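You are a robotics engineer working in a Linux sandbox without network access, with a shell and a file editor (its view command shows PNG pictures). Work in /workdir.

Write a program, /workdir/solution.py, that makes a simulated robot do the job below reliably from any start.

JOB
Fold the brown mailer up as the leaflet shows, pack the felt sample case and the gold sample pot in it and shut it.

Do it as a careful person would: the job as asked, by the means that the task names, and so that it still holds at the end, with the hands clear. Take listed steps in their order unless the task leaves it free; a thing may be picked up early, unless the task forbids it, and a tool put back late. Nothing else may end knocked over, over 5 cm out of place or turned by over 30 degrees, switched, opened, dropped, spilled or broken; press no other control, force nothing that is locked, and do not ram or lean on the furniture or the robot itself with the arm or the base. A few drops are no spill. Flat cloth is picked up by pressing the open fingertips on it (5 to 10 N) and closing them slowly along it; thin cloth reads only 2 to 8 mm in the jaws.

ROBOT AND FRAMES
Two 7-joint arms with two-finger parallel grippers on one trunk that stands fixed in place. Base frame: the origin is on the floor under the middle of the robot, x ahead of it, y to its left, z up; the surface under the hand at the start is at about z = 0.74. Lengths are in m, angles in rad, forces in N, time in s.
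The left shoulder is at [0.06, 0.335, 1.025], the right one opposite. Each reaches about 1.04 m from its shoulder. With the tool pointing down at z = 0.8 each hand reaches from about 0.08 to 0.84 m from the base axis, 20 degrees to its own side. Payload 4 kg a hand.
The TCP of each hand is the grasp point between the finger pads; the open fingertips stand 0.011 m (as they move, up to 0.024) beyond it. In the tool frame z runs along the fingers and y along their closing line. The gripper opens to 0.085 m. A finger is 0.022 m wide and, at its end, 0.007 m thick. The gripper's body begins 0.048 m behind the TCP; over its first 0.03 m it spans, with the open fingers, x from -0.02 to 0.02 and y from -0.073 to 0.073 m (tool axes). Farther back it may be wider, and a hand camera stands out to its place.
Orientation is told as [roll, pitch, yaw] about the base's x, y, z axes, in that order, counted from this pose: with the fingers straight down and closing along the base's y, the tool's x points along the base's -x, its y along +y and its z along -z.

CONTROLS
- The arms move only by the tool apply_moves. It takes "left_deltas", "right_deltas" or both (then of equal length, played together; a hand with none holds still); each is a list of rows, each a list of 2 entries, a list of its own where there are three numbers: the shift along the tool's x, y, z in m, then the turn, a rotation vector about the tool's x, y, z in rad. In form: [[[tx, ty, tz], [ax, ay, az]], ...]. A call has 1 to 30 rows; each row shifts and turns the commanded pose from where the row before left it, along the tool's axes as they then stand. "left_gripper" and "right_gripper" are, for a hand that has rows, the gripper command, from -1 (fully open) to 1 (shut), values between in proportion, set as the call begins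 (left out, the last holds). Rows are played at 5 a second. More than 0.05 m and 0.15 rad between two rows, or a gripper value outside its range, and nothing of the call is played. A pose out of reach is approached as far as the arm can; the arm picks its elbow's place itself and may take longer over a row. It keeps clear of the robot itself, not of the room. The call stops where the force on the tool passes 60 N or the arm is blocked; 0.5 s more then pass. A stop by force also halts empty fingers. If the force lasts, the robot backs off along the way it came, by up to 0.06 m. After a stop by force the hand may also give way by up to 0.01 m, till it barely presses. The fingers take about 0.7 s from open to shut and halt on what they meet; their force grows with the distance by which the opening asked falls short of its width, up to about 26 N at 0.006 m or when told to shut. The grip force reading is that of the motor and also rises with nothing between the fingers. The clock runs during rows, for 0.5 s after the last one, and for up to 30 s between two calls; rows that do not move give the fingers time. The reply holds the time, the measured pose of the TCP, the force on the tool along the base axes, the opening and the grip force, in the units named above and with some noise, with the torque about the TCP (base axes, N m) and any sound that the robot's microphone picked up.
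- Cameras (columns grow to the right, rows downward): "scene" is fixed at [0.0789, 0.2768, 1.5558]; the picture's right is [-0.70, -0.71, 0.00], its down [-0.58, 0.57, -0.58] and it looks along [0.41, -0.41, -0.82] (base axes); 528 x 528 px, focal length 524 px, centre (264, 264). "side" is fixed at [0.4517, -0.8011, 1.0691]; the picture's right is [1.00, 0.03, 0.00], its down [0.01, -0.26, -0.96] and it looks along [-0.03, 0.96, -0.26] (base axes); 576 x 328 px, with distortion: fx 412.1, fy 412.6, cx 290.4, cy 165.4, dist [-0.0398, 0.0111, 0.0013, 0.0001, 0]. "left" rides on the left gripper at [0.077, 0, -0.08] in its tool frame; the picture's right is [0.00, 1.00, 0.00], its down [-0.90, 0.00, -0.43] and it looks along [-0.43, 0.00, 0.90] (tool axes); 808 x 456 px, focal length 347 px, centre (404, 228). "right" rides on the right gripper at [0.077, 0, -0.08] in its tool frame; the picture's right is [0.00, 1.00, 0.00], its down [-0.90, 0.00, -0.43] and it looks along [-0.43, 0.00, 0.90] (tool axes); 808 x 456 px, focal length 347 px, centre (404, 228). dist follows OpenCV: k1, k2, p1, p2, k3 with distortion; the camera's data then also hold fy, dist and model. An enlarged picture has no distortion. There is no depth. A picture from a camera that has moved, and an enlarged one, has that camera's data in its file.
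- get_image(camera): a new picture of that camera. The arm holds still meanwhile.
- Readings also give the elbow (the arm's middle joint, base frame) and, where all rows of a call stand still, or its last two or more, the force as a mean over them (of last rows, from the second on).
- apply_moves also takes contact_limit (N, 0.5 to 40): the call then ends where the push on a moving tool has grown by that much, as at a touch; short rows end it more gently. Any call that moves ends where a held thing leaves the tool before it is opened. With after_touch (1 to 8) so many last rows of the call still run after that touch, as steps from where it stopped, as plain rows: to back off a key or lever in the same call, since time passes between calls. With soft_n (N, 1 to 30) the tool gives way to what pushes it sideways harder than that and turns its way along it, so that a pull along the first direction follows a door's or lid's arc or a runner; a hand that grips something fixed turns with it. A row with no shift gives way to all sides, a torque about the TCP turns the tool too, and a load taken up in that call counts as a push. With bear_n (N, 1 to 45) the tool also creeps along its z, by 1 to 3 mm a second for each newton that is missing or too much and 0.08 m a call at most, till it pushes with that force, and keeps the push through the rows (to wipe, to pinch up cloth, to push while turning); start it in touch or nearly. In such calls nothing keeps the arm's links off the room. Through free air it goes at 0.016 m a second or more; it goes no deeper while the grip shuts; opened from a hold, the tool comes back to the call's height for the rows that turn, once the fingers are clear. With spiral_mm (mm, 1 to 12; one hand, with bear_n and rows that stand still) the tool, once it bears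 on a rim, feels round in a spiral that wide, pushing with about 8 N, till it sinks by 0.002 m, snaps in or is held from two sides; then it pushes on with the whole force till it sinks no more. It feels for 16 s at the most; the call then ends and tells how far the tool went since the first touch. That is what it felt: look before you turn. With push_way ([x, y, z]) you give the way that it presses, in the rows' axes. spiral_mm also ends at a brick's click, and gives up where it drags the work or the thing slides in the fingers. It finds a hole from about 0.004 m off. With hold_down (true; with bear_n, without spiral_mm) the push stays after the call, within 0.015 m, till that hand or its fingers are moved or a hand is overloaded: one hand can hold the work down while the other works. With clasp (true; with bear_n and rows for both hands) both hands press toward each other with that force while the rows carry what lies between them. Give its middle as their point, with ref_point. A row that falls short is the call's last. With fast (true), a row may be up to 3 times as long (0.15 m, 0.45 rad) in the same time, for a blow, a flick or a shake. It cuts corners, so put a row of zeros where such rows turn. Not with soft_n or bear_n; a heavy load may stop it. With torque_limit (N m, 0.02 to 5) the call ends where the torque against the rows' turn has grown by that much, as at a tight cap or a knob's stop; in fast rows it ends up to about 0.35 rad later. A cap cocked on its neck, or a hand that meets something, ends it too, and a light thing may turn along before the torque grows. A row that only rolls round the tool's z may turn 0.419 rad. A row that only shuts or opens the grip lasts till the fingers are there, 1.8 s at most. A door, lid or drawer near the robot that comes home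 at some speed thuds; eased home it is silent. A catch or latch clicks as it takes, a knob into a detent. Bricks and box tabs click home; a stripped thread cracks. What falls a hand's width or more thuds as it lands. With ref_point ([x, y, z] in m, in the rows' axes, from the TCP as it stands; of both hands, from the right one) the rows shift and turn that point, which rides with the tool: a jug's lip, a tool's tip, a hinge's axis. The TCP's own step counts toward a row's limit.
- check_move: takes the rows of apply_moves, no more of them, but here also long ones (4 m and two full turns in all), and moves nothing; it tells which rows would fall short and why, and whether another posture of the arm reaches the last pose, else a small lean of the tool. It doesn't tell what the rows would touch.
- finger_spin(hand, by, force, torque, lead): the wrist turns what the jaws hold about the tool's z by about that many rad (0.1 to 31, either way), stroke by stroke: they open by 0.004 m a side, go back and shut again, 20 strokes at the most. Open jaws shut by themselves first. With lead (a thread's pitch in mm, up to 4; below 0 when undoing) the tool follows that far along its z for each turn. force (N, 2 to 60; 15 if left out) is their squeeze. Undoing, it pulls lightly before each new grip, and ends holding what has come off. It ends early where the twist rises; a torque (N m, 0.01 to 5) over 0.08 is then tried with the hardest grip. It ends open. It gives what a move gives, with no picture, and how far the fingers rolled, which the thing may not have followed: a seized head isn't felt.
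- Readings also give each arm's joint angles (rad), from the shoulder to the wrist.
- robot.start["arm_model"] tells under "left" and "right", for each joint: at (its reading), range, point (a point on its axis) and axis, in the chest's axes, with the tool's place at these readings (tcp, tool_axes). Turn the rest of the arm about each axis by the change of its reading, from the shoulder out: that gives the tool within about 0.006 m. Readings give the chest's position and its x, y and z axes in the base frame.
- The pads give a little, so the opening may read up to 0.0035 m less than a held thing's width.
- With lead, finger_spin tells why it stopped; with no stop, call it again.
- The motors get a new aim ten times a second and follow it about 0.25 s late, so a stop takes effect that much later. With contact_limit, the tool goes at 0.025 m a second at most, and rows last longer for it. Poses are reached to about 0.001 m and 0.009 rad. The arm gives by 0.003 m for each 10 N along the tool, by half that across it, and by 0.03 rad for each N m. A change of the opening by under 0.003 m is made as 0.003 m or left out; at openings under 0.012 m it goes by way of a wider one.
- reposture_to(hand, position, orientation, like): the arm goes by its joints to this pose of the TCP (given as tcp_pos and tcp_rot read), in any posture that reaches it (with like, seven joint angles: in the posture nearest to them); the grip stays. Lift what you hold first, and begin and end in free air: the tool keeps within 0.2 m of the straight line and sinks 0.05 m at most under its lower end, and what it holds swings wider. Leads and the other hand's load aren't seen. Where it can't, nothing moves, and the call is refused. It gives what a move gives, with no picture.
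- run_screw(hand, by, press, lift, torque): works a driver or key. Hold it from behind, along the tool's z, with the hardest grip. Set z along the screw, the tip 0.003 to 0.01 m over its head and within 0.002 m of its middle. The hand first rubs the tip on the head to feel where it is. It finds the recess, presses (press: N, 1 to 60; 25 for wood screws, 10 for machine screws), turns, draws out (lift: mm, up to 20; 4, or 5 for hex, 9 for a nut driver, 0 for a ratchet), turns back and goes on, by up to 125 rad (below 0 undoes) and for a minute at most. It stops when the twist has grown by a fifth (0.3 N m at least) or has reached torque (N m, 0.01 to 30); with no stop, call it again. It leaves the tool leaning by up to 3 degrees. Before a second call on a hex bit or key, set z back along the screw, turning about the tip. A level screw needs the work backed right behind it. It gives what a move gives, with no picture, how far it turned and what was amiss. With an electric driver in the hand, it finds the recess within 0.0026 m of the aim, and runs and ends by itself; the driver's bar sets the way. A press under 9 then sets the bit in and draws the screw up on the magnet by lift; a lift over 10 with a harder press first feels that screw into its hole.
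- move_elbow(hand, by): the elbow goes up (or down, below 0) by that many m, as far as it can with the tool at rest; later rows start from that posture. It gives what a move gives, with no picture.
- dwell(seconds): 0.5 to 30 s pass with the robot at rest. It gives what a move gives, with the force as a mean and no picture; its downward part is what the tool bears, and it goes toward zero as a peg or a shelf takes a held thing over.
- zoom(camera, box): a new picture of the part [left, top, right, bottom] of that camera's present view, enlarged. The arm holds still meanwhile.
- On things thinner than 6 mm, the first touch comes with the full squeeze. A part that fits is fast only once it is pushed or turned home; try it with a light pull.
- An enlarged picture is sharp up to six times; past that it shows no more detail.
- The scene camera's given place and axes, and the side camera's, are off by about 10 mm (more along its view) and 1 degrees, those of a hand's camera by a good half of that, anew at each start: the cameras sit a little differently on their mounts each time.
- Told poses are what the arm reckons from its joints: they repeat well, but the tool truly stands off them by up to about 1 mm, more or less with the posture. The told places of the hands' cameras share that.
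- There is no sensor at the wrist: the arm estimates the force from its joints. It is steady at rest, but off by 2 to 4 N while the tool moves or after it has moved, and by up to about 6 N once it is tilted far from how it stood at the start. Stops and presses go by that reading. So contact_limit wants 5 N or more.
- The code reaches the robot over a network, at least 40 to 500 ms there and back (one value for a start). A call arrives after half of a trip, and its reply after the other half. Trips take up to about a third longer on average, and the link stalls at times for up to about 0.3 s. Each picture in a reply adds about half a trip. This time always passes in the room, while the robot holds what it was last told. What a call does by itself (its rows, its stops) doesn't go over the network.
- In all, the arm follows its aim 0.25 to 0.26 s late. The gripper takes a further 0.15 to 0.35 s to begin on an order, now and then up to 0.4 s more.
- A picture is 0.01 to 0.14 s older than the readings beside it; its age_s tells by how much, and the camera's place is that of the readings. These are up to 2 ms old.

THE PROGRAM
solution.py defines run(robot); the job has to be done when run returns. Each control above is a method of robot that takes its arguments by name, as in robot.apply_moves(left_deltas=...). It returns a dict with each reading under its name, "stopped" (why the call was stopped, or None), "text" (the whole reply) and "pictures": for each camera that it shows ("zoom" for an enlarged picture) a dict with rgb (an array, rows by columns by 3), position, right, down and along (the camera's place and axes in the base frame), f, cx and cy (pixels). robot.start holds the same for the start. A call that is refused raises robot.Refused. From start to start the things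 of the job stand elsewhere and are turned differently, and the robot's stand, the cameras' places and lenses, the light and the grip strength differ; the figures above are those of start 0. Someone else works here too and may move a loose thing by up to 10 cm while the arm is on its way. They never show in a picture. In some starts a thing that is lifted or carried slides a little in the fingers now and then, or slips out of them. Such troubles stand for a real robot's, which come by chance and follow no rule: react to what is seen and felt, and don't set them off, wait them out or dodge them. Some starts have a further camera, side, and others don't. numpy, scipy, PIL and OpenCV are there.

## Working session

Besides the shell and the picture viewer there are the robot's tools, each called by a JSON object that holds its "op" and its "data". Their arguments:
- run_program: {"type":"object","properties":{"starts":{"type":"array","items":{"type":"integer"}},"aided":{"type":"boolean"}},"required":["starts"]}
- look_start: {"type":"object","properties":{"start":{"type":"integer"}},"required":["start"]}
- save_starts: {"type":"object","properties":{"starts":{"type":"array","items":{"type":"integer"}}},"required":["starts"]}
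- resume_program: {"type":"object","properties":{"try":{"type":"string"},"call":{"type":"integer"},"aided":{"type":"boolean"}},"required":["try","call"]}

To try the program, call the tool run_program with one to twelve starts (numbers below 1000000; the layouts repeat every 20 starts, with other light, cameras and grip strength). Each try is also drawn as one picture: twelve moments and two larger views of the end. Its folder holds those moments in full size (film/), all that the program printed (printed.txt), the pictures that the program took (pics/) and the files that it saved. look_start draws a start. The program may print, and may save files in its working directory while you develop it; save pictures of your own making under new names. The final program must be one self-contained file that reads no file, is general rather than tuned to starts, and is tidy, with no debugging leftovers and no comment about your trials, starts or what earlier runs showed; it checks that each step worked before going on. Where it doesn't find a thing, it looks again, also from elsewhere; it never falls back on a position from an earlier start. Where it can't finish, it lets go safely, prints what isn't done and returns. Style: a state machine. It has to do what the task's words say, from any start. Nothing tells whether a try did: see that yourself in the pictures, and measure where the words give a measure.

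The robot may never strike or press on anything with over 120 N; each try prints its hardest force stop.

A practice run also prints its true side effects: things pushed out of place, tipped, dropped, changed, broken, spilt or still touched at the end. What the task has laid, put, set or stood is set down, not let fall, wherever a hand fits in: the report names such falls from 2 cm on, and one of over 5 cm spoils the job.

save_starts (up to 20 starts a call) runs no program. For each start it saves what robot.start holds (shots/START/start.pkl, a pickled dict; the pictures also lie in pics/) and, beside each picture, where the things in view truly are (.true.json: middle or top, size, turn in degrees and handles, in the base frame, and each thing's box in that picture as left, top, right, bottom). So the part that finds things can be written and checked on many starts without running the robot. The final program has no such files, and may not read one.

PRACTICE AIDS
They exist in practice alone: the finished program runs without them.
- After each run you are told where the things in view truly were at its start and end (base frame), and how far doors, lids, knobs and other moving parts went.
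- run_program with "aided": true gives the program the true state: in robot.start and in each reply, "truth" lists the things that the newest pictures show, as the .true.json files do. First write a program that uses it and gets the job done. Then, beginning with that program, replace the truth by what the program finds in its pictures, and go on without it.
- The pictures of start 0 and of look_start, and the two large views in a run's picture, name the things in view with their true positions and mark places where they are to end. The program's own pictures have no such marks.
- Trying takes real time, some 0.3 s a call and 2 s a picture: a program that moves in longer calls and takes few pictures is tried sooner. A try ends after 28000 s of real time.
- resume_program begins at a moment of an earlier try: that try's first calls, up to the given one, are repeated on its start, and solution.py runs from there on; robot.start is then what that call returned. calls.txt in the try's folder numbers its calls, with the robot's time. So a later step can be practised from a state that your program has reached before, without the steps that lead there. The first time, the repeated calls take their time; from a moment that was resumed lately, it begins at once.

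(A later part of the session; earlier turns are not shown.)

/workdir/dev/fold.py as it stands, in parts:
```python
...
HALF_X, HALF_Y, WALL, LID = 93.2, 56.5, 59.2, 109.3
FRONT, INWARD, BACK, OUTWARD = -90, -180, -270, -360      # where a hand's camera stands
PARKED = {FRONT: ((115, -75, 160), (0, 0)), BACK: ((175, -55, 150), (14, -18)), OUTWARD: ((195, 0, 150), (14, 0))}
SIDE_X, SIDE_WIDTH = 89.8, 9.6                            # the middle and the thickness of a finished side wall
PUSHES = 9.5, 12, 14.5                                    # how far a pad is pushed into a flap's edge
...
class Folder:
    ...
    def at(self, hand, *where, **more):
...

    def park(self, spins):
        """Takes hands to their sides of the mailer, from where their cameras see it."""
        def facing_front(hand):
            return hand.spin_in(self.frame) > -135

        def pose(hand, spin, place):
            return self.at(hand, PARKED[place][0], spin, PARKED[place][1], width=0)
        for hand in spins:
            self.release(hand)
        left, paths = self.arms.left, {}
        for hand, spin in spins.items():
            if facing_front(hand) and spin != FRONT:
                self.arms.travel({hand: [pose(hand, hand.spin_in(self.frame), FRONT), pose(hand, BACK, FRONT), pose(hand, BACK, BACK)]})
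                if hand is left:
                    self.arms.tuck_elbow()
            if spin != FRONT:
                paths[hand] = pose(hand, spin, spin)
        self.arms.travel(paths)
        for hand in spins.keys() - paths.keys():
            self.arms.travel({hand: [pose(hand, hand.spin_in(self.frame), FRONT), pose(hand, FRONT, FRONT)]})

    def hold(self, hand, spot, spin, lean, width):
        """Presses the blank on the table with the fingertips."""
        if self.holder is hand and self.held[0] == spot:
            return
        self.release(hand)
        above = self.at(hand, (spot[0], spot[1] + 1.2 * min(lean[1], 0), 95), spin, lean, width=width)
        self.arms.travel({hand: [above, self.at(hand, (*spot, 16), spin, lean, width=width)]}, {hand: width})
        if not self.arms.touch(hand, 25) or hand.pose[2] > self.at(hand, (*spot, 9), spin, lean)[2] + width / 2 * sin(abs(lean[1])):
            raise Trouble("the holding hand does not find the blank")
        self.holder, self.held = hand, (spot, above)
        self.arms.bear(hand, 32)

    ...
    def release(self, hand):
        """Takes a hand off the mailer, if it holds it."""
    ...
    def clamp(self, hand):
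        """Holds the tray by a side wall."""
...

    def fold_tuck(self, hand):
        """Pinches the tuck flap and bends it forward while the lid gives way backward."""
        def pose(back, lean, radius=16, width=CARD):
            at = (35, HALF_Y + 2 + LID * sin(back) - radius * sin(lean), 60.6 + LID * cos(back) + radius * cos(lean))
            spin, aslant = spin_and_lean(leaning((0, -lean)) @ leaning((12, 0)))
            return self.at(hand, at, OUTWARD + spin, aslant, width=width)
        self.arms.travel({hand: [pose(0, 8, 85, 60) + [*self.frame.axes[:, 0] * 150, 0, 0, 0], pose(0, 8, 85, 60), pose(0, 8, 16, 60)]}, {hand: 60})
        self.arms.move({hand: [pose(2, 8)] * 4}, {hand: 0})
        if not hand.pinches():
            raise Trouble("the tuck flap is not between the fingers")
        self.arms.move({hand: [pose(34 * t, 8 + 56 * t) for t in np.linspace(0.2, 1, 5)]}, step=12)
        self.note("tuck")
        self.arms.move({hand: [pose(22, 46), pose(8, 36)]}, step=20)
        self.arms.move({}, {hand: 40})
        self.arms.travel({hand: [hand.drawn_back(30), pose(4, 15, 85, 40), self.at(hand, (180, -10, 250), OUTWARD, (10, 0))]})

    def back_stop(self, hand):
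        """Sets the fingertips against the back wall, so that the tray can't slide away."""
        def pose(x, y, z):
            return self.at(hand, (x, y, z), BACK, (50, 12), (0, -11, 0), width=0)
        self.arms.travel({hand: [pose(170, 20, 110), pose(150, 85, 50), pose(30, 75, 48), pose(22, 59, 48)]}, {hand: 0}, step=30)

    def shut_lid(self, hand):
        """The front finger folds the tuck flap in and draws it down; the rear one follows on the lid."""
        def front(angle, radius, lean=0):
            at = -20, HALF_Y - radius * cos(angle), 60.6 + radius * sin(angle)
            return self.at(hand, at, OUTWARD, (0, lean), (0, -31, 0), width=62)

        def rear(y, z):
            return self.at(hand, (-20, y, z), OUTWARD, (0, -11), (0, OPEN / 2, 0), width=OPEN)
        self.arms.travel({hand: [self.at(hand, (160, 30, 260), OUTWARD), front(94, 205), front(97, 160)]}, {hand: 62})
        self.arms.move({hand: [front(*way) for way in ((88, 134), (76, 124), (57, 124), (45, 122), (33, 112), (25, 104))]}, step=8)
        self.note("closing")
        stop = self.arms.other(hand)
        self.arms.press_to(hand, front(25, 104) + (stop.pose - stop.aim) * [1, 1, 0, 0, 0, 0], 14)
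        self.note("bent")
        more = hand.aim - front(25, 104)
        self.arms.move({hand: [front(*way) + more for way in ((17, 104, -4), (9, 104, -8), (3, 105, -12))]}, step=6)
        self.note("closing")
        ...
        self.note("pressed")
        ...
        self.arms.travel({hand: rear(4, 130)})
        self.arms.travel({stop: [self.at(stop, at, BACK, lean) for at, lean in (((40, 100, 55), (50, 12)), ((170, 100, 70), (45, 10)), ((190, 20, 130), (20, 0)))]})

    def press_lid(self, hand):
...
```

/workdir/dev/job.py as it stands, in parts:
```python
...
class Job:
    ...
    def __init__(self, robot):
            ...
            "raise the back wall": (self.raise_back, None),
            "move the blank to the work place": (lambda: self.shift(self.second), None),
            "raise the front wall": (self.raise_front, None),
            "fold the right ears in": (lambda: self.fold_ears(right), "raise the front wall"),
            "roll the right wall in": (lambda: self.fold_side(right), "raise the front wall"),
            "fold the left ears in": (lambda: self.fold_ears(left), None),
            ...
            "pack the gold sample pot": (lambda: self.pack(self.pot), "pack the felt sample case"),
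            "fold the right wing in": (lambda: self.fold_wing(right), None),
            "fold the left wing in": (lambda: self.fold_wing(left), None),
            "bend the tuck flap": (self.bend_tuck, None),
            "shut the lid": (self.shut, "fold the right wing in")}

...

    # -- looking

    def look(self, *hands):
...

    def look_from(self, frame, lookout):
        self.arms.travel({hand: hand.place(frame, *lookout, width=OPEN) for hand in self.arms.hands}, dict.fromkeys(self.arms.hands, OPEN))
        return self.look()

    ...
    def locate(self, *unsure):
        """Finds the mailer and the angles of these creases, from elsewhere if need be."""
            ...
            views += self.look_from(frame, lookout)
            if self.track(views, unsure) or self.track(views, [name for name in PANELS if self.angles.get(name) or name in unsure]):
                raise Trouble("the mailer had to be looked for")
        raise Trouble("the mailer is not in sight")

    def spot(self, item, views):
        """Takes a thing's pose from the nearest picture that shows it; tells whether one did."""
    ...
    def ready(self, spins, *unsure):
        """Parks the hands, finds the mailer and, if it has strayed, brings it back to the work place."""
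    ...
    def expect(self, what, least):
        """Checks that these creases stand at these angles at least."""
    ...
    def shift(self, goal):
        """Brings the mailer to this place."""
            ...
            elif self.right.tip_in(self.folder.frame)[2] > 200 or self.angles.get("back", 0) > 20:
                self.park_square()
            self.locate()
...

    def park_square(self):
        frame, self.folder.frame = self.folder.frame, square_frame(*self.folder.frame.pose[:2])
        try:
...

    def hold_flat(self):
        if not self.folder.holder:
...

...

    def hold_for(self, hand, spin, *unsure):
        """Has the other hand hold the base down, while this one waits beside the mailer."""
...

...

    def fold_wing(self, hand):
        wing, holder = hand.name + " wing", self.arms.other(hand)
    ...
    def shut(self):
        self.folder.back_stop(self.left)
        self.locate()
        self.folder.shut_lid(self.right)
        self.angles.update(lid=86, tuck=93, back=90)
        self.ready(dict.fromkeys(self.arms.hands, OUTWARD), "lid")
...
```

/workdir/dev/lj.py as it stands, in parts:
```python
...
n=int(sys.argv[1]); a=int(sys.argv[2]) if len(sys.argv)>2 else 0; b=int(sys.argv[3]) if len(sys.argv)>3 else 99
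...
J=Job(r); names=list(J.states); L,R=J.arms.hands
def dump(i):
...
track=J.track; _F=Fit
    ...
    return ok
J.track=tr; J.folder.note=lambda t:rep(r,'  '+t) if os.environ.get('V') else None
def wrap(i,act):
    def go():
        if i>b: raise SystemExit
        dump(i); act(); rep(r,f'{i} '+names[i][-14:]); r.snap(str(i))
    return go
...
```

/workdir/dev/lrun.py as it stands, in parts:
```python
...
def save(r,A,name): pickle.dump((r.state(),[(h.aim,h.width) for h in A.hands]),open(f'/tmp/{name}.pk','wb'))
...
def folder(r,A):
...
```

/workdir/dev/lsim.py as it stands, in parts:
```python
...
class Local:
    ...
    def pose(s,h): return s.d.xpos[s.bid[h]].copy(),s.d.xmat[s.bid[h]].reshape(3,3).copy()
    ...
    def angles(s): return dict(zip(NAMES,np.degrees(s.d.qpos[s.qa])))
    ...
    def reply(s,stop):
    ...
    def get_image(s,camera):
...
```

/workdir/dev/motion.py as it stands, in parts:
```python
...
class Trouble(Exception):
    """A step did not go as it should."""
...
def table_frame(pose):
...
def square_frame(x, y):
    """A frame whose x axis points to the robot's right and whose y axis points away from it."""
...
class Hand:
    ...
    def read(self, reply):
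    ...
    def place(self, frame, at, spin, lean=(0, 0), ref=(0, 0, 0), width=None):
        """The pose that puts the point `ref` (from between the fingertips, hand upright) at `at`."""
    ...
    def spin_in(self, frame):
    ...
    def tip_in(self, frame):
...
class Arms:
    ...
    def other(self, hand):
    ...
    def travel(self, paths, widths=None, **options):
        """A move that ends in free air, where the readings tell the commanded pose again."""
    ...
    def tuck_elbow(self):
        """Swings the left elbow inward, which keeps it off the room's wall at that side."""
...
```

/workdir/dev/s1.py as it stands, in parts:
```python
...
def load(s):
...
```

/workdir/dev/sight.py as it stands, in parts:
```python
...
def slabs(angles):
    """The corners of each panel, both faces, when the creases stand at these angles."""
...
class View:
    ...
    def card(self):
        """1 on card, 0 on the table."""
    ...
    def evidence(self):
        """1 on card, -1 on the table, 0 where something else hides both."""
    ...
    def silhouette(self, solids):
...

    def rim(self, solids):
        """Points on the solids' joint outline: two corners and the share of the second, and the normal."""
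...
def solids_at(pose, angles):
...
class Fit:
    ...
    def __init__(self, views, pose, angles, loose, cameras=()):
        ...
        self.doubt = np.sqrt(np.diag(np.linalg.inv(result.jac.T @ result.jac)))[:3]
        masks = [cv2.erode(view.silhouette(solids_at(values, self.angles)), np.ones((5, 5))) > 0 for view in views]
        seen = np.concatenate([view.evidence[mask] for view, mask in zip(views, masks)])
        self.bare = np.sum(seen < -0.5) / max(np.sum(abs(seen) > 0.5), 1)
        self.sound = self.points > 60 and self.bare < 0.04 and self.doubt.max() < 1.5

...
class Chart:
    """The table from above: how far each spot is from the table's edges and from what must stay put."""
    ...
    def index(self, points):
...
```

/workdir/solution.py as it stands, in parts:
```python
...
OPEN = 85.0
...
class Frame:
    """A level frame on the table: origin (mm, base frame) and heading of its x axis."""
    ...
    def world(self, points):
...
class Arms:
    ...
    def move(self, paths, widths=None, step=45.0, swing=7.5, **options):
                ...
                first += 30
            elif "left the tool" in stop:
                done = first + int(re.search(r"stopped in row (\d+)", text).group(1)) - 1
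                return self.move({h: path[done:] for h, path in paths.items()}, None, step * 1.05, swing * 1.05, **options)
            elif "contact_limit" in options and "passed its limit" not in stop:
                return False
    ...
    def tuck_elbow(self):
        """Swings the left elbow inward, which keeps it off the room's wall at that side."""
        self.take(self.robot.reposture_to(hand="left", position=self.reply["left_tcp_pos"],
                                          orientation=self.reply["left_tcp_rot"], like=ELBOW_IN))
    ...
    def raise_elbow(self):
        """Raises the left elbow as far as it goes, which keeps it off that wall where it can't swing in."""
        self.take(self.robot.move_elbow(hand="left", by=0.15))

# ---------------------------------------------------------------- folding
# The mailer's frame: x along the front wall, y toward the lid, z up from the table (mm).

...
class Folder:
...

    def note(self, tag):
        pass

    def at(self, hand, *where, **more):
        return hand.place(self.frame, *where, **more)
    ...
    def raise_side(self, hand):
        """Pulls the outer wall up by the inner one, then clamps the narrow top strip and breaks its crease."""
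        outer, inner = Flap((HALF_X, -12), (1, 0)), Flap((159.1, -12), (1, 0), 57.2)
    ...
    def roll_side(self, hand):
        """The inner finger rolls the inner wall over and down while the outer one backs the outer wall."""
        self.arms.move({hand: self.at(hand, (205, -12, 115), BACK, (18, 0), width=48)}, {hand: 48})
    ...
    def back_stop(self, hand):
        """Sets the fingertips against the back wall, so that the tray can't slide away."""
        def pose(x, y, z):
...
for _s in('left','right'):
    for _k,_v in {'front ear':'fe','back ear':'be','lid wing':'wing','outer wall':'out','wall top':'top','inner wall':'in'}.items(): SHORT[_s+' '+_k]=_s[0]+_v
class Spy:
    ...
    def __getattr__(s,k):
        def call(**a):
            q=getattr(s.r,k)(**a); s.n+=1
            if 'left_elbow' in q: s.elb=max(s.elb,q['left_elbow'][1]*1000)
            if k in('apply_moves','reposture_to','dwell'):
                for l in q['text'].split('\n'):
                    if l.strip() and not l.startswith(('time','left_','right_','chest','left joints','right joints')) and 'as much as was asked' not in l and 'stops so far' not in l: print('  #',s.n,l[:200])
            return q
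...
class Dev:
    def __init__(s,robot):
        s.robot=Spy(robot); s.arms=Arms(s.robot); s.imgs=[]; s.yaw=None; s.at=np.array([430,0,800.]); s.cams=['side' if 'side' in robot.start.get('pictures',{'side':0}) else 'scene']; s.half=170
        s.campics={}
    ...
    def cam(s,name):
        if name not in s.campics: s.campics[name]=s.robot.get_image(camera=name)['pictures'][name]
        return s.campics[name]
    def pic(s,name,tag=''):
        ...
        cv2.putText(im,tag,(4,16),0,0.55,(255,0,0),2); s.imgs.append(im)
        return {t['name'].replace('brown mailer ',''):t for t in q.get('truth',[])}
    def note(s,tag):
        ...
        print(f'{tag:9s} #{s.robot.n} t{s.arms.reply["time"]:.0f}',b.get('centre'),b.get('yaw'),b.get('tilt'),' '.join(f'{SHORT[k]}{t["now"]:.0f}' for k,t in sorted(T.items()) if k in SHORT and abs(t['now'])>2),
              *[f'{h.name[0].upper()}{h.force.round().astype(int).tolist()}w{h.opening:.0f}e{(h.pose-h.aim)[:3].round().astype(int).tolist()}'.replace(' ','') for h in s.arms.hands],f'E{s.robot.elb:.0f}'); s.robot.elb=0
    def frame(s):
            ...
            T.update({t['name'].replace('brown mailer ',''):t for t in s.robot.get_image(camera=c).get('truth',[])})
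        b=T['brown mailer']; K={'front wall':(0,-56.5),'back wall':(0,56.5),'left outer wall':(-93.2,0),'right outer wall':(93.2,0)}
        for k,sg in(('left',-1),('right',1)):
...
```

View /workdir/m0.png

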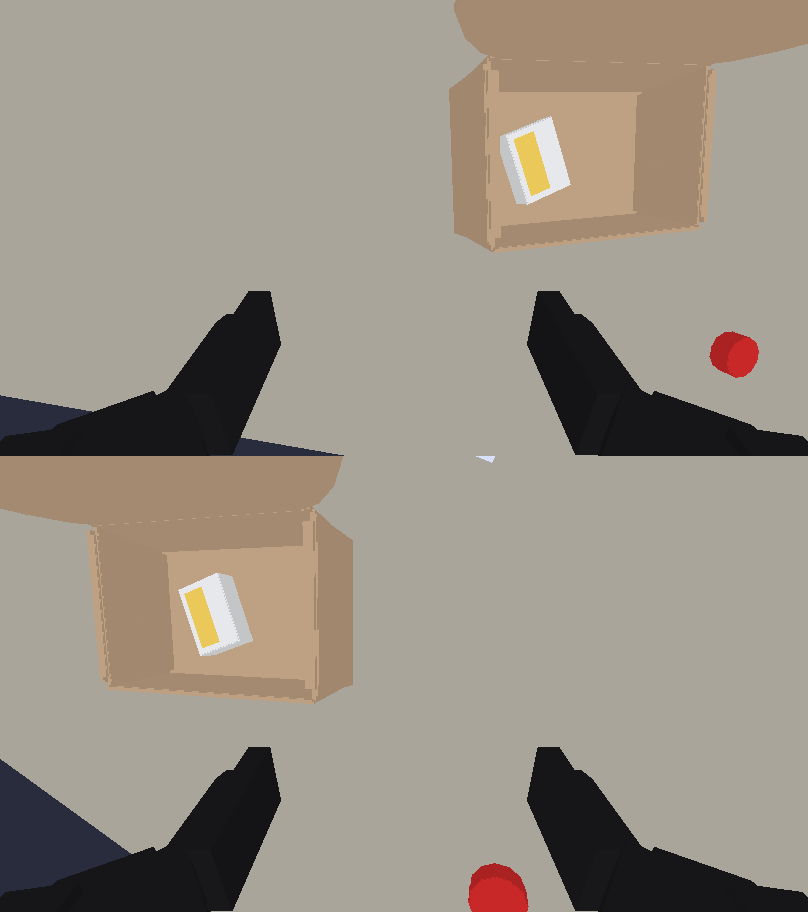

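```bash
cd /workdir; cat > dev/ed.py <<'E'
def sub(fn,a,b):
    fn='/workdir/dev/'+fn+'.py'; s=open(fn).read(); assert s.count(a)==1,(fn,a,s.count(a)); open(fn,'w').write(s.replace(a,b))
def between(fn,a,b,new):
    fn='/workdir/dev/'+fn+'.py'; s=open(fn).read(); assert s.count(a)==1,(fn,a); i=s.index(a); j=s.index(b,i); open(fn,'w').write(s[:i]+new+s[j:])
E
python - <<'E'
import sys; sys.path.insert(0,'dev'); from ed import *
between('sight',"        masks = [cv2.erode(view.silhouette","        self.sound",'''        bare, card = np.sum([view.fill(solids_at(values, self.angles)) for view in views], 0)
        self.bare = bare / max(bare + card, 1)
''')
sub('sight','''    def rim(self, solids):''','''    def fill(self, solids):
        """How many pixels within the solids' outline belong to the table around it, and how many show card."""
        mask = cv2.erode(self.silhouette(solids), np.ones((5, 5))) > 0
        labels = cv2.connectedComponents(np.uint8((self.evidence < -0.5) | ~mask))[1]
        return np.isin(labels[mask], np.unique(labels[~mask])).sum(), (self.evidence[mask] > 0.5).sum()

    def rim(self, solids):''')
sub('job','''            if self.track(views, unsure) or self.track(views, [name for name in PANELS if self.angles.get(name) or name in unsure]):
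                raise Trouble("the mailer had to be looked for")
''','''            if self.track(views, unsure) or self.track(views, [name for name in PANELS if self.angles.get(name) or name in unsure]):
                return
''')
sub('job','''            self.shift(self.second)
            self.folder.park(spins)
            self.locate()
''','''            self.shift(self.second)
        self.folder.park(spins)
''')
sub('job','''        self.folder.back_stop(self.left)
        self.locate()
''','''        self.folder.back_stop(self.left)
        if not self.track(self.look(), ()):
            raise Trouble("the mailer is not as expected")
''')
between('fold',"        for hand in spins:\n            self.release(hand)","    def hold(self",'''        for hand in spins:
            self.release(hand)
        spins = {hand: spin for hand, spin in spins.items() if abs(hand.aim - pose(hand, spin, spin)).max() > 12}
        for hand, spin in spins.items():
            if facing_front(hand) and spin != FRONT:
                self.arms.travel({hand: [pose(hand, hand.spin_in(self.frame), FRONT), pose(hand, BACK, FRONT), pose(hand, BACK, BACK)]})
                if hand is self.arms.left:
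                    self.arms.tuck_elbow()
        self.arms.travel({hand: pose(hand, spin, spin) for hand, spin in spins.items() if spin != FRONT})
        for hand, spin in spins.items():
            if spin == FRONT:
                self.arms.travel({hand: [pose(hand, hand.spin_in(self.frame), FRONT), pose(hand, FRONT, FRONT)]})

''')
sub('lj',"        dump(i); act()","        if i not in seen and i>a: dump(i)\n        seen.add(i); act()")
sub('lj',"def wrap(i,act):","seen=set()\ndef wrap(i,act):")
sub('lj',"J.track=tr;","""_tv=J.arms.travel
def tv(*a,**k):
    o=_tv(*a,**k)
    if os.environ.get('K'): print('     L',L.tip_in(J.folder.frame).round(),round(L.spin_in(J.folder.frame)),'E',round(J.arms.elbow),np.round(J.arms.reply['left_joint angles'],1),{k:round(v) for k,v in r.kin.items()}); r.kin={}
    return o
J.arms.travel=tv
J.track=tr;""")
E
(K=1 X=1 python dev/lj.py 14 9 9 2>&1 | bash /tmp/flt | head -30 > /tmp/o1) & K=1 X=1 python dev/lj.py 14 10 11 2>&1 | bash /tmp/flt | tail -24; wait; cat /tmp/o1
```

```text
     L [175. -55. 150.] -270 E 293 [ 0.6  0.2  0.1  2.3 -0.3  0.3 -0.2] {}
    see True [-0.3  0.1 -0. ] [0, 0, 0]
     L [175. -55. 150.] -270 E 293 [ 0.6  0.2  0.1  2.3 -0.3  0.3 -0.2] {}
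     L [181. -12.  15.] -270 E 202 [ 0.5  0.7  0.1  1.9 -0.3  0.5 -0.2] {}
     L [ 91. -19.  29.] -270 E 193 [ 0.6  0.7 -0.4  2.  -1.8 -0.6  1. ] {'Lelb': 352}
     L [ 91. -19.  29.] -270 E 193 [ 0.6  0.7 -0.4  2.  -1.8 -0.6  1. ] {}
     L [ 90. -19.  29.] -270 E 192 [ 0.6  0.7 -0.4  2.  -1.8 -0.6  1. ] {}
     L [ 90. -19.  29.] -270 E 192 [ 0.6  0.7 -0.4  2.  -1.8 -0.6  1. ] {}
     L [160. -55. 120.] -270 E 330 [ 0.   0.4 -0.8  2.1 -2.3 -0.6  1.8] {}
10 e left wall in t330 [460 -55] -90 front83 back85 tuck-2 | Lknuckle0:lin=2 Lknuckle1:lin=1 Lback0:lin=0 CLICK=1
     L [160. -55. 120.] -270 E 330 [ 0.   0.4 -0.8  2.1 -2.3 -0.6  1.8] {}
     L [175. -55. 150.] -270 E 326 [ 0.1  0.2 -0.4  2.2 -3.  -0.3  2.5] {'Lelb': 377}
     L [176. -48. 150.] -268 E 326 [ 0.1  0.2 -0.4  2.2 -3.  -0.3  2.5] {}
     L [397.  37. 118.] -137 E 481 [-0.3  1.4 -1.9  2.5 -1.8 -2.   3.1] {'Lelb': 491, 'Lq7': 175, 'Lmiss': 253, 'Lq6': 117, 'Lmin': 50}
     L [398.  38.  44.] -137 E 477 [-0.3  1.5 -1.9  2.5 -1.8 -2.   3.1] {'Lmiss': 245, 'Lq6': 117, 'Lq7': 175, 'Lmin': 61, 'Lelb': 480}
     L [228. -45.  24.] -110 E 294 [ 0.1  1.6 -1.8  2.5 -1.6 -2.   3.1] {'Lmiss': 614, 'Lq6': 117, 'Lq7': 175, 'Lmin': 61, 'Lelb': 596}
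     L [27.  0. 82.] -110 E 163 [ 0.4  1.7 -2.2  1.8 -1.4 -2.   3.1] {'Lmiss': 388, 'Lq6': 117, 'Lq7': 175}
     L [27. -0. 34.] -110 E 165 [ 0.4  1.8 -2.2  2.  -1.4 -2.   3.1] {'Lmiss': 393, 'Lq6': 117, 'Lq7': 175}
     L [27. -0. 86.] -110 E 165 [ 0.4  1.8 -2.2  2.  -1.4 -2.   3.1] {'Lmiss': 384, 'Lq6': 117, 'Lq7': 175}
     L [ 27.  -1. 128.] -110 E 165 [ 0.4  1.8 -2.2  1.9 -1.4 -2.   3.1] {'Lmiss': 391, 'Lq6': 117, 'Lq7': 175}
11 lt sample case t371 [477 -47] -81 front84 back85 tuck-2 | 
     L [175. -55. 150.] -270 E 297 [ 0.5  0.2  0.1  2.3 -0.3  0.3 -0.3] {}
     L [195.  -0. 150.] -360 E 205 [ 0.7  0.5  0.7  1.9 -0.6  1.  -1.3] {}
     L [195.  -0. 150.] -360 E 205 [ 0.7  0.5  0.7  1.9 -0.6  1.  -1.3] {}
    see True [-0.7 -0.2 -0.2] [-44, -44]
     L [195.  -6. 150.] -360 E 205 [ 0.7  0.5  0.7  1.9 -0.6  1.  -1.3] {}
     L [195.  -6. 150.] -360 E 205 [ 0.7  0.5  0.7  1.9 -0.6  1.  -1.3] {}
     L [195.  -6. 150.] -360 E 205 [ 0.7  0.5  0.7  1.9 -0.6  1.  -1.3] {}
    see True [-0.4  0.1 -0. ] [-44, -43]
     L [195.  -6. 150.] -360 E 205 [ 0.7  0.5  0.7  1.9 -0.6  1.  -1.3] {}
     L [ 98. 116.  11.] -360 E 156 [ 0.5  1.3  0.5  0.7 -0.8  1.6 -1.7] {}
     L [  94. -114.    9.] -270 E 140 [ 0.9  0.6  0.2  2.2 -0.3  0.2 -0.5] {'Lmiss': 143}
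     L [175. -55. 150.] -270 E 292 [ 0.6  0.2  0.1  2.3 -0.3  0.3 -0.2] {}
    see True [-0.3  0.2 -0.1] [74, 75]
9 e left ears in t274 [466 -55] -90 front81 back86 tuck-2 lfe74 lbe70 | Rcoup1:rtop=3 Lcoup1:lwing=1 Lback1:lbe=2 Lfoll1:lfe=1 Lknuckle0:lfe=2 Lback0:lfe=2 Lfoll0:lfe=4
```

```bash
cd /workdir; ls runs/036_start0 runs/036_start0/pics | head -24 | tr '\n' ' '; python - <<'E'
import pickle
D=pickle.load(open('/workdir/runs/036_start0/views.pkl','rb'))
for t in D[6][3][:4]: print(t)
E
cat > dev/rj.py <<'E'


# ---- development helpers
import pickle, time
from PIL import Image
LOG=open('log.txt','w',buffering=1)
def log(*a): print(*a,file=LOG)
LONG={n:n+{'front':' wall','back':' wall','tuck':' flap','outer':' wall','inner':' wall'}.get(n.split()[-1],'') for n in PANELS if 'tab' not in n and n!='base'}
for _s in('left','right'): LONG[_s+' wing']=_s+' lid wing'; LONG[_s+' top']=_s+' wall top'
def short(n): w=n.split(); return n if len(w)==1 else w[0][0]+{'front':'fe','back':'be','outer':'out','inner':'in'}.get(w[1],w[1])
class Spy:
    def __init__(s,robot): s.r=robot; s.start=robot.start; s.Refused=robot.Refused; s.n=0; s.elb=0; s.q6=[9,9]; s.T={}; s.F=0
    def __getattr__(s,k):
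        def call(**a):
            q=getattr(s.r,k)(**a); s.n+=1
            if 'left_elbow' in q:
                s.elb=max(s.elb,q['left_elbow'][1]*1000); s.q6=[min(m,q[h+'_joint angles'][5]) for m,h in zip(s.q6,('left','right'))]; s.T={}
            s.T.update({t['name'].replace('brown mailer ',''):t for t in q.get('truth',[])})
            if k in('move_elbow','reposture_to'): log('  #',s.n,k,'E',round(q['left_elbow'][1]*1000),np.round(q['left_joint angles'],1))
            if k not in('get_image','zoom'):
                for l in q['text'].split('\n'):
                    if l.strip() and not l.startswith(('time','left_','right_','chest','left joints','right joints')) and not any(x in l for x in('as much as was asked','stops so far','left the tool')) and not('contact_limit' in a and 'passed its limit' not in l and l.startswith('stopped')): log('  #',s.n,l[:170])
            return q
        return call
def true_pose(T):
    b=T['brown mailer']; K={'front wall':(0,-56.5),'back wall':(0,56.5),'left outer wall':(-93.2,0),'right outer wall':(93.2,0)}
    for k,sg in(('left',-1),('right',1)):
        if abs(T.get(k+' outer wall',{}).get('now',9))<1: K[k+' wall top']=(sg*152.3,0); K[k+' inner wall']=(sg*159.1,0)
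    def f(p):
        F=Frame(p[0],p[1],0,p[2]); e=[F.world([*v,0])[:2]-np.array(T[k]['pivot'][:2])*1000 for k,v in K.items() if k in T]
        return np.concatenate(e+[p[:2]-np.array(b['centre'][:2])*1000,[p[2]-b['yaw']]])
    return least_squares(f,[b['centre'][0]*1000,b['centre'][1]*1000,b['yaw']]).x
def true_angles(T): return {n:T[l]['now'] for n,l in LONG.items() if l in T}
def run(robot):
    global Fit
    S=Spy(robot); J=Job(S); A=J.arms; F=J.folder; imgs=[]; tracks=[]; cams={}; H={None:None,'left':J.left,'right':J.right}; nm=lambda h:h and h.name
    def snap(tag):
        name='side' if 'side' in robot.start.get('pictures',{}) else 'scene'
        if name not in cams: cams[name]=S.get_image(camera=name)['pictures'][name]
        c=cams[name]; d=(F.frame.origin+[30,0,90])/1000-c['position']; z=d@c['along']; u=d@c['right']/z*c['f']+c['cx']; v=d@c['down']/z*c['f']+c['cy']; h=.17/z*c['f']; Hh,W=c['rgb'].shape[:2]
        im=S.zoom(camera=name,box=[max(0,int(u-h*1.25)),max(0,int(v-h)),min(W-1,int(u+h*1.25)),min(Hh-1,int(v+h))])['pictures']['zoom']['rgb']
        im=cv2.resize(im,(400,320),interpolation=cv2.INTER_AREA); im=np.clip(im*(130/np.median(im)),0,255).astype('uint8'); cv2.putText(im,tag,(4,16),0,0.55,(255,0,0),2); imgs.append(im)
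        f=imgs+[im*0]*(-len(imgs)%5); Image.fromarray(np.vstack([np.hstack(f[i:i+5]) for i in range(0,len(f),5)])).save('sheet.jpg',quality=88)
    def line(tag):
        T=S.T; b=T.get('brown mailer')
        log(f'{tag:10s} #{S.n} t{A.reply["time"]:.0f}',*([np.round(np.array(b['centre'][:2])*1000).astype(int),b['yaw'],b['tilt']] if b else []),' '.join(f'{short(k)}{a:.0f}' for k,a in (true_angles(T) or J.angles).items() if abs(a)>2),
            *[f'{h.name[0].upper()}{h.force.round().astype(int).tolist()}w{h.opening:.0f}'.replace(' ','') for h in A.hands],f'E{S.elb:.0f} q6',np.round(S.q6,1)); S.elb=0; S.q6=[9,9]
    def note(tag):
        if tag in NOTES: snap(tag)
        line('  '+tag)
    F.note=note; track=J.track; plain=Fit; fits=[]
    def Fit(*a): fits.append(plain(*a)); return fits[-1]
    def tr(views,unsure):
        before=(F.frame.pose,dict(J.angles)); fits.clear(); t0=time.process_time(); ok=track(views,unsure); T=S.T; f=fits[-1] if not ok else next(x for x in fits if x.angles is J.angles)
        tp=true_pose(T) if 'brown mailer' in T else None; ta=true_angles(T)
        tracks.append(dict(n=S.n,cams=[(nm(h),v.position,v.axes) for v in views for h in A.hands if J.cameras[h] is v.camera],before=before,unsure=unsure,true=(tp,ta),latched=set(J.latched),cal={h.name:vars(J.cameras[h]) for h in A.hands}))
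        pickle.dump(tracks,open('tracks.pkl','wb'))
        e=f.pose-tp if tp is not None else f.pose; off={k:(round(f.angles.get(k,0)),round(a)) for k,a in ta.items() if abs(f.angles.get(k,0)-a)>(8 if k in unsure else 20)}
        log(f'    see #{S.n}',ok,len(fits),e.round(1),f'n{f.points} e{f.error:.1f} b{f.bare:.3f} d{f.doubt.max():.1f} {time.process_time()-t0:.1f}s',*[f'{short(k)}{v}'.replace(' ','') for k,v in off.items()],*([f'{short(k)}{f.angles[k]:.0f}' for k in unsure] if tp is None else []))
        if HELP and tp is not None and(not ok or abs(e).max()>4 or any(k in unsure and abs(v[0]-v[1])>25 for k,v in off.items())):
            log('    HELPED'); F.frame=table_frame(tp); J.angles={**J.angles,**{k:a for k,a in ta.items() if abs(a)>2 or k in J.angles}}; return True
        return ok
    J.track=tr; spot=J.spot
    def sp(item,views):
        ok=spot(item,views); t=S.T.get(item.name)
        log('    spot',item.name[-4:],ok,*([item.pose.round(1)] if ok else []),*([np.array(t['centre'])*1000,t['yaw'],t.get('tilt')] if t else [])); return ok
    J.spot=sp; names=list(J.states)
    def dump(i):
        pickle.dump((S.n,i,[vars(h) for h in A.hands],[vars(J.cameras[h]) for h in A.hands],J.angles,J.latched,vars(J.chart) if J.chart else None,*[x and x.pose for x in(J.first,J.second,F.frame)],nm(F.holder),F.held,nm(F.clamper),[(t.pose,nm(t.hand)) for t in(J.case,J.pot)]),open(f'state{i}.pkl','wb'))
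    first=0
    if RESUME:
        import base64,zlib
        S.n,first,hs,cs,J.angles,J.latched,ch,a,b,c,ho,F.held,cl,its=pickle.loads(zlib.decompress(base64.b64decode(RESUME))); J.first,J.second,F.frame=map(table_frame,(a,b,c))
        J.chart=Chart.__new__(Chart); vars(J.chart).update(ch); F.holder,F.clamper=H[ho],H[cl]
        for h,v,c in zip(A.hands,hs,cs): vars(h).update(v); vars(J.cameras[h]).update(c)
        for t,(p,h) in zip((J.case,J.pot),its): t.pose,t.hand=p,H[h]
    seen=set()
    def wrap(i,act):
        def go():
            if i>LAST: raise StopIteration
            if i not in seen: dump(i)
            seen.add(i); act()
            if i in SNAPS: snap(f'{i} {names[i][-16:]}')
            line(f'{i} {names[i][-12:]}')
            if i==0: log('    plan',F.frame.pose.round(),J.first.pose,J.second.pose,[c.mount.round(1) for c in J.cameras.values()])
        return go
    J.states={k:(wrap(i,v[0]),v[1] if v[1] in names[first:] else None) for i,(k,v) in enumerate(J.states.items()) if i>=first}
    retreat=J.retreat
    def rt():
        import sys; log('TROUBLE',sys.exc_info()[1]); snap('TROUBLE'); line('trouble'); log('    q',np.round(A.reply['left_joint angles'],1),np.round(A.reply['right_joint angles'],1)); retreat()
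    J.retreat=rt
    try: J.run()
    except StopIteration: pass
E
cat > dev/build.py <<'E'
"""build.py [dev k=v ...] | final"""
import sys,re,base64,zlib
src=''.join(open(f'/workdir/dev/{f}.py').read() for f in('motion','fold','sight','job'))
if sys.argv[1]=='dev':
    o=dict(HELP='False',LAST='99',NOTES='()',SNAPS='(4,6,7,8,9,10,11,12,14,15,16)',RESUME='None'); o.update(a.split('=',1) for a in sys.argv[2:])
    if o['RESUME']!='None':
        import pickle; b=open(o['RESUME'],'rb').read(); print('resume at call',pickle.loads(b)[0]); o['RESUME']=repr(base64.b64encode(zlib.compress(b)))
    src+=open('/workdir/dev/rj.py').read()+''.join(f'{k}={v}\n' for k,v in o.items())
else:
    src=re.sub(r'\n *self\.(folder\.)?note\(.*\)','',src).replace('    def note(self, tag):\n        pass\n\n','')
open('/workdir/solution.py','w').write(src); compile(src,'s','exec'); print(src.count('\n'),'lines')
E
X=1 V=1 python dev/lj.py 14 11 2>&1 | bash /tmp/flt | cut -c1-200| tail -32
```

```text
runs/036_start0: calls.txt film film.png pics printed.txt solution.py views.pkl  runs/036_start0/pics: 000_left.json 000_left.png 000_right.json 000_right.png 000_scene.json 000_scene.png 000_side.json 000_side.png 002_left.json 002_left.png 003_right.json 003_right.png 006_left.json 006_left.png {'name': 'brown mailer', 'centre': [0.378, -0.091, 0.741], 'size': [0.186, 0.113, 0.003], 'yaw': -81.0, 'tilt': 0, 'foot_top_z': [0.74, 0.743]}
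{'name': 'felt sample case', 'centre': [0.473, 0.232, 0.748], 'size': [0.058, 0.042, 0.017], 'yaw': 121.0, 'tilt': 0, 'foot_top_z': [0.74, 0.757]}
{'name': 'brown mailer inside', 'top': [0.382, -0.09, 0.743], 'size': [0.142, 0.086], 'yaw': -81.0}
{'name': 'gold sample pot', 'centre': [0.528, -0.282, 0.748], 'size': [0.044, 0.044, 0.017], 'yaw': -175.0, 'tilt': 0, 'foot_top_z': [0.74, 0.757]}
  picked   t357 [471 -51] -84 front84 back85 tuck-2 |  !Lelb=596 !Lq7=175 !Lmiss=427 !Lq6=117 !Lmin=61
11 lt sample case t371 [477 -47] -81 front84 back85 tuck-2 |  !Lmiss=614 !Lq7=175 !Lelb=596 !Lq6=117 !Lmin=61
  picked   t398 [471 -51] -86 front84 back85 tuck-2 |  !Lmiss=373 !Lq6=117 !Lq7=175 !Lelb=480
12 old sample pot t409 [476 -48] -83 front82 back85 tuck-2 | Rcoup1:front=1
    see True [ 0.1 -0.   0. ] [0, 1]
  behind   t423 [477 -47] -83 front83 back85 tuck-2 | 
  flat     t427 [479 -47] -82 front83 back81 lid-10 tuck-3 rwing168 | 
  wing     t430 [477 -47] -83 front83 back81 tuck-3 rwing92 | 
    see True [-0. -0. -0.] [75]
Trouble at 'fold the right wing in': the wing did not stay
TROUBLE    t433 [478 -47] -82 front83 back81 tuck-3 rwing91 | 
```

```bash
cd /workdir; python - <<'E'
import sys,re; sys.path.insert(0,'dev'); from ed import *
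sub('fold','''PARKED = {FRONT: ((115, -75, 160), (0, 0)), BACK: ((175, -55, 150), (14, -18)), OUTWARD: ((195, 0, 150), (14, 0))}
''','''FACING_FRONT = (115, -75, 160), FRONT, (0, 0)             # stations: fingertips, spin and lean of a waiting hand
FACING_BACK = (175, -55, 150), BACK, (14, -18)
BESIDE = (195, 0, 150), OUTWARD, (14, 0)
ABOVE = (190, 0, 250), OUTWARD, (15, 0)
'''.replace('FACING_FRONT','AT_FRONT').replace('FACING_BACK','AT_BACK').replace('(0, 0)             #','(0, 0)                 #'))
between('fold',"    def park(self","    def hold(self",'''    def park(self, stations, frame=None):
        """Takes hands to stations at their sides of the mailer, from where their cameras see it."""
        def pose(hand, station, spin=None):
            return hand.place(frame, station[0], spin or station[1], station[2], width=0)
        frame = frame or self.frame
        for hand in stations:
            self.release(hand)
        stations = {hand: at for hand, at in stations.items() if abs(hand.aim - pose(hand, at)).max() > 12}
        for hand, station in stations.items():
            if station is not AT_FRONT and hand.spin_in(frame) > -135:
                self.arms.travel({hand: [pose(hand, AT_FRONT, hand.spin_in(frame)), pose(hand, AT_FRONT, BACK), pose(hand, AT_BACK)]})
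                if hand is self.arms.left:
                    self.arms.tuck_elbow()
        self.arms.travel({hand: pose(hand, station) for hand, station in stations.items() if station is not AT_FRONT})
        for hand, station in stations.items():
            if station is AT_FRONT:
                self.arms.travel({hand: [pose(hand, station, hand.spin_in(frame)), pose(hand, station)]})

''')
s=open('dev/job.py').read()
for a,b in(('OUTWARD','BESIDE'),('BACK','AT_BACK')):
    s=s.replace(f'dict.fromkeys(self.arms.hands, {a})',f'self.both({b})')
for a,b in(('OUTWARD','BESIDE'),('BACK','AT_BACK'),('FRONT','AT_FRONT')):
    s=re.sub(r'(self\.left|self\.right|hand|holder): '+a+r'\b',r'\1: '+b,s); s=s.replace(f'hold_for(hand, {a}',f'hold_for(hand, {b}')
s=s.replace('dict.fromkeys(self.arms.hands, OPEN)','self.both(OPEN)').replace('spins','stations').replace('hand, spin, *unsure','hand, station, *unsure').replace('{hand: spin','{hand: station')
open('dev/job.py','w').write(s)
sub('job','''    # -- looking
''','''    def both(self, value):
        return dict.fromkeys(self.arms.hands, value)

    # -- looking
''')
between('job',"    def park_square(self)","    def hold_flat","")
sub('job',"self.park_square()","self.folder.park(self.both(BESIDE), square_frame(*self.folder.frame.pose[:2]))")
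sub('job','''            "fold the right wing in": (lambda: self.fold_wing(right), None),
            "fold the left wing in": (lambda: self.fold_wing(left), None),
''','''            "fold the wings in": (self.fold_wings, None),
''')
sub('job','(self.shut, "fold the right wing in")','(self.shut, "fold the wings in")')
between('job',"    def fold_wing(self, hand)","        self.folder.back_stop",'''    def fold_wings(self):
        wings = {hand: hand.name + " wing" for hand in (self.right, self.left)}
        self.ready(self.both(ABOVE), "lid", *wings.values())
        for hand, wing in wings.items():
            if self.angles[wing] < 76:
                self.ready(self.both(AT_BACK))
                self.folder.clamp(self.arms.other(hand))
                self.folder.fold_wing(hand)
                self.angles[wing] = 92
        self.folder.park(self.both(ABOVE))
        self.expect("a wing", dict.fromkeys(wings.values(), 76))

    def bend_tuck(self):
        self.ready(self.both(ABOVE), "lid", "tuck")
        if self.angles["tuck"] < 30:
            self.ready({self.left: AT_BACK})
            self.folder.clamp(self.left)
            self.folder.fold_tuck(self.right)
            self.angles.update(tuck=45, lid=-8)
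            self.folder.park(self.both(ABOVE))
            self.expect("the tuck flap", {"tuck": 30})

    def shut(self):
        self.ready({self.left: AT_BACK, self.right: ABOVE})
''')
sub('fold',"pose(4, 15, 85, 40), self.at(hand, (180, -10, 250), OUTWARD, (10, 0))]})","pose(4, 15, 85, 40), self.at(hand, *ABOVE, width=0)]})")
sub('fold',"[self.at(hand, (160, 30, 260), OUTWARD), front(94, 205), front(97, 160)]","[front(94, 205), front(97, 160)]")
E
sed -i 's/11,12,14,15,16)/11,12,13,14,15)/' dev/build.py; X=1 V=1 python dev/lj.py 14 13 2>&1 | bash /tmp/flt | cut -c1-200| tail -32
```

```text
    see True [ 0.2 -0.  -0.1] [0, 0, 0]
  behind   t430 [478 -46] -82 front83 back85 tuck-2 | 
  flat     t433 [480 -45] -81 front83 back81 lid-10 tuck-3 rwing168 | 
  wing     t436 [478 -46] -82 front83 back81 tuck-3 rwing92 | 
  behind   t449 [481 -45] -81 front83 back82 tuck-3 rwing91 | 
  flat     t453 [483 -45] -82 front83 back81 lid-9 tuck-3 rwing91 lwing168 | Lknuckle0:lwing=0
  wing     t456 [481 -45] -81 front83 back81 tuck-3 rwing90 lwing92 |  !Lelb=359
    see True [-0.  0.  0.] [93, 92]
13 d the wings in t462 [482 -44] -80 front83 back81 tuck-3 rwing90 lwing91 | 
    see True [-0.  0.  0.] [0, -4]
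Trouble at 'bend the tuck flap': the tuck flap is not between the fingers
TROUBLE    t491 [463 -55] -90 front84 back84 tuck-40 rwing90 lwing90 | 
```

```bash
cd /workdir; python - <<'E'
import sys,re; sys.path.insert(0,'dev'); from ed import *
sub('fold','def fold_tuck(self, hand):\n        """Pinches the tuck flap and bends it forward while the lid gives way backward."""','def fold_tuck(self, hand, tilt):\n        """Pinches the tuck flap of a lid that tilts back so far, and bends it forward while the lid gives way."""')
sub('fold',"[pose(0, 8, 85, 60) + [*self.frame.axes[:, 0] * 150, 0, 0, 0], pose(0, 8, 85, 60), pose(0, 8, 16, 60)]","[self.at(hand, *ABOVE, width=0), pose(tilt, 8, 85, 60), pose(tilt, 8, 16, 60)]")
sub('fold',"[pose(2, 8)] * 4","[pose(tilt + 2, 8)] * 4")
sub('job',"self.folder.fold_tuck(self.right)","""tuck = slabs(self.angles)[list(PANELS).index("tuck")].mean(0)
            self.folder.fold_tuck(self.right, np.degrees(np.arctan2(tuck[1] - HALF_Y, tuck[2] - WALL)))""")
E
X=1 V=1 python dev/lj.py 14 14 2>&1 | bash /tmp/flt | cut -c1-200| tail -32; python dev/build.py dev HELP=True
```

```text
    see True [-0.  0.  0.] [0, -4]
  tuck     t493 [464 -54] -89 front84 back81 lid-18 tuck92 rwing89 lwing90 | 
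    see True [ 0.2  0.1 -0. ] [46]
14  the tuck flap t503 [464 -54] -89 front84 back86 lid-3 tuck45 rwing89 lwing90 | 
  closing  t521 [469 -53] -88 front84 back92 lid53 tuck94 rwing89 lwing89 |  !Lelb=479
  bent     t523 [469 -53] -88 front84 back92 lid51 tuck112 rwing89 lwing89 | 
  closing  t525 [470 -53] -88 front84 back92 lid72 tuck109 rwing89 lwing89 | 
  pressed  t527 [463 -52] -87 front81 back92 lid88 tuck90 rwing88 lwing89 | 
    see True [ 0.1 -0.1  0. ] [77]
  home     t540 [463 -51] -88 front81 back92 lid90 tuck89 rwing88 lwing89 |  !Lelb=355
    see True [-0.1  0.1 -0. ] [82]
15 shut the lid t543 [463 -51] -88 front81 back92 lid82 tuck93 rwing88 lwing89 | 
Done: the mailer is folded, packed and shut.
1517 lines
```

```bash
cd /workdir; python - <<'E'
import sys,re; sys.path.insert(0,'dev'); from ed import *
sub('fold','''        def pose(x, y, z):
            return self.at(hand, (x, y, z), BACK, (50, 12), (0, -11, 0), width=0)
        self.arms.travel({hand: [pose(170, 20, 110), pose(150, 85, 50), pose(30, 75, 48), pose(22, 59, 48)]}, {hand: 0}, step=30)
''','''        way = [self.at(hand, at, BACK, (lean, 12), (0, -11, 0), width=0) for at, lean in (
            ((165, 20, 110), 25), ((140, 85, 55), 36), ((35, 75, 48), 50), ((22, 59, 48), 50))]
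        self.arms.travel({hand: way}, {hand: 0}, step=30)
        return way[-2::-1]
''')
sub('fold','''        self.arms.travel({stop: [self.at(stop, at, BACK, lean) for at, lean in (((40, 100, 55), (50, 12)), ((170, 100, 70), (45, 10)), ((190, 20, 130), (20, 0)))]})
''','')
sub('fold','''so that the tray can't slide away."""''','''so that the tray can't slide away. Gives the way back."""''')
sub('job',"        self.folder.back_stop(self.left)\n","        way_back = self.folder.back_stop(self.left)\n")
sub('job',"        self.angles.update(lid=86","        self.arms.travel({self.left: way_back})\n        self.angles.update(lid=86")
E
python dev/build.py dev HELP=True
```

```text
1518 lines
```

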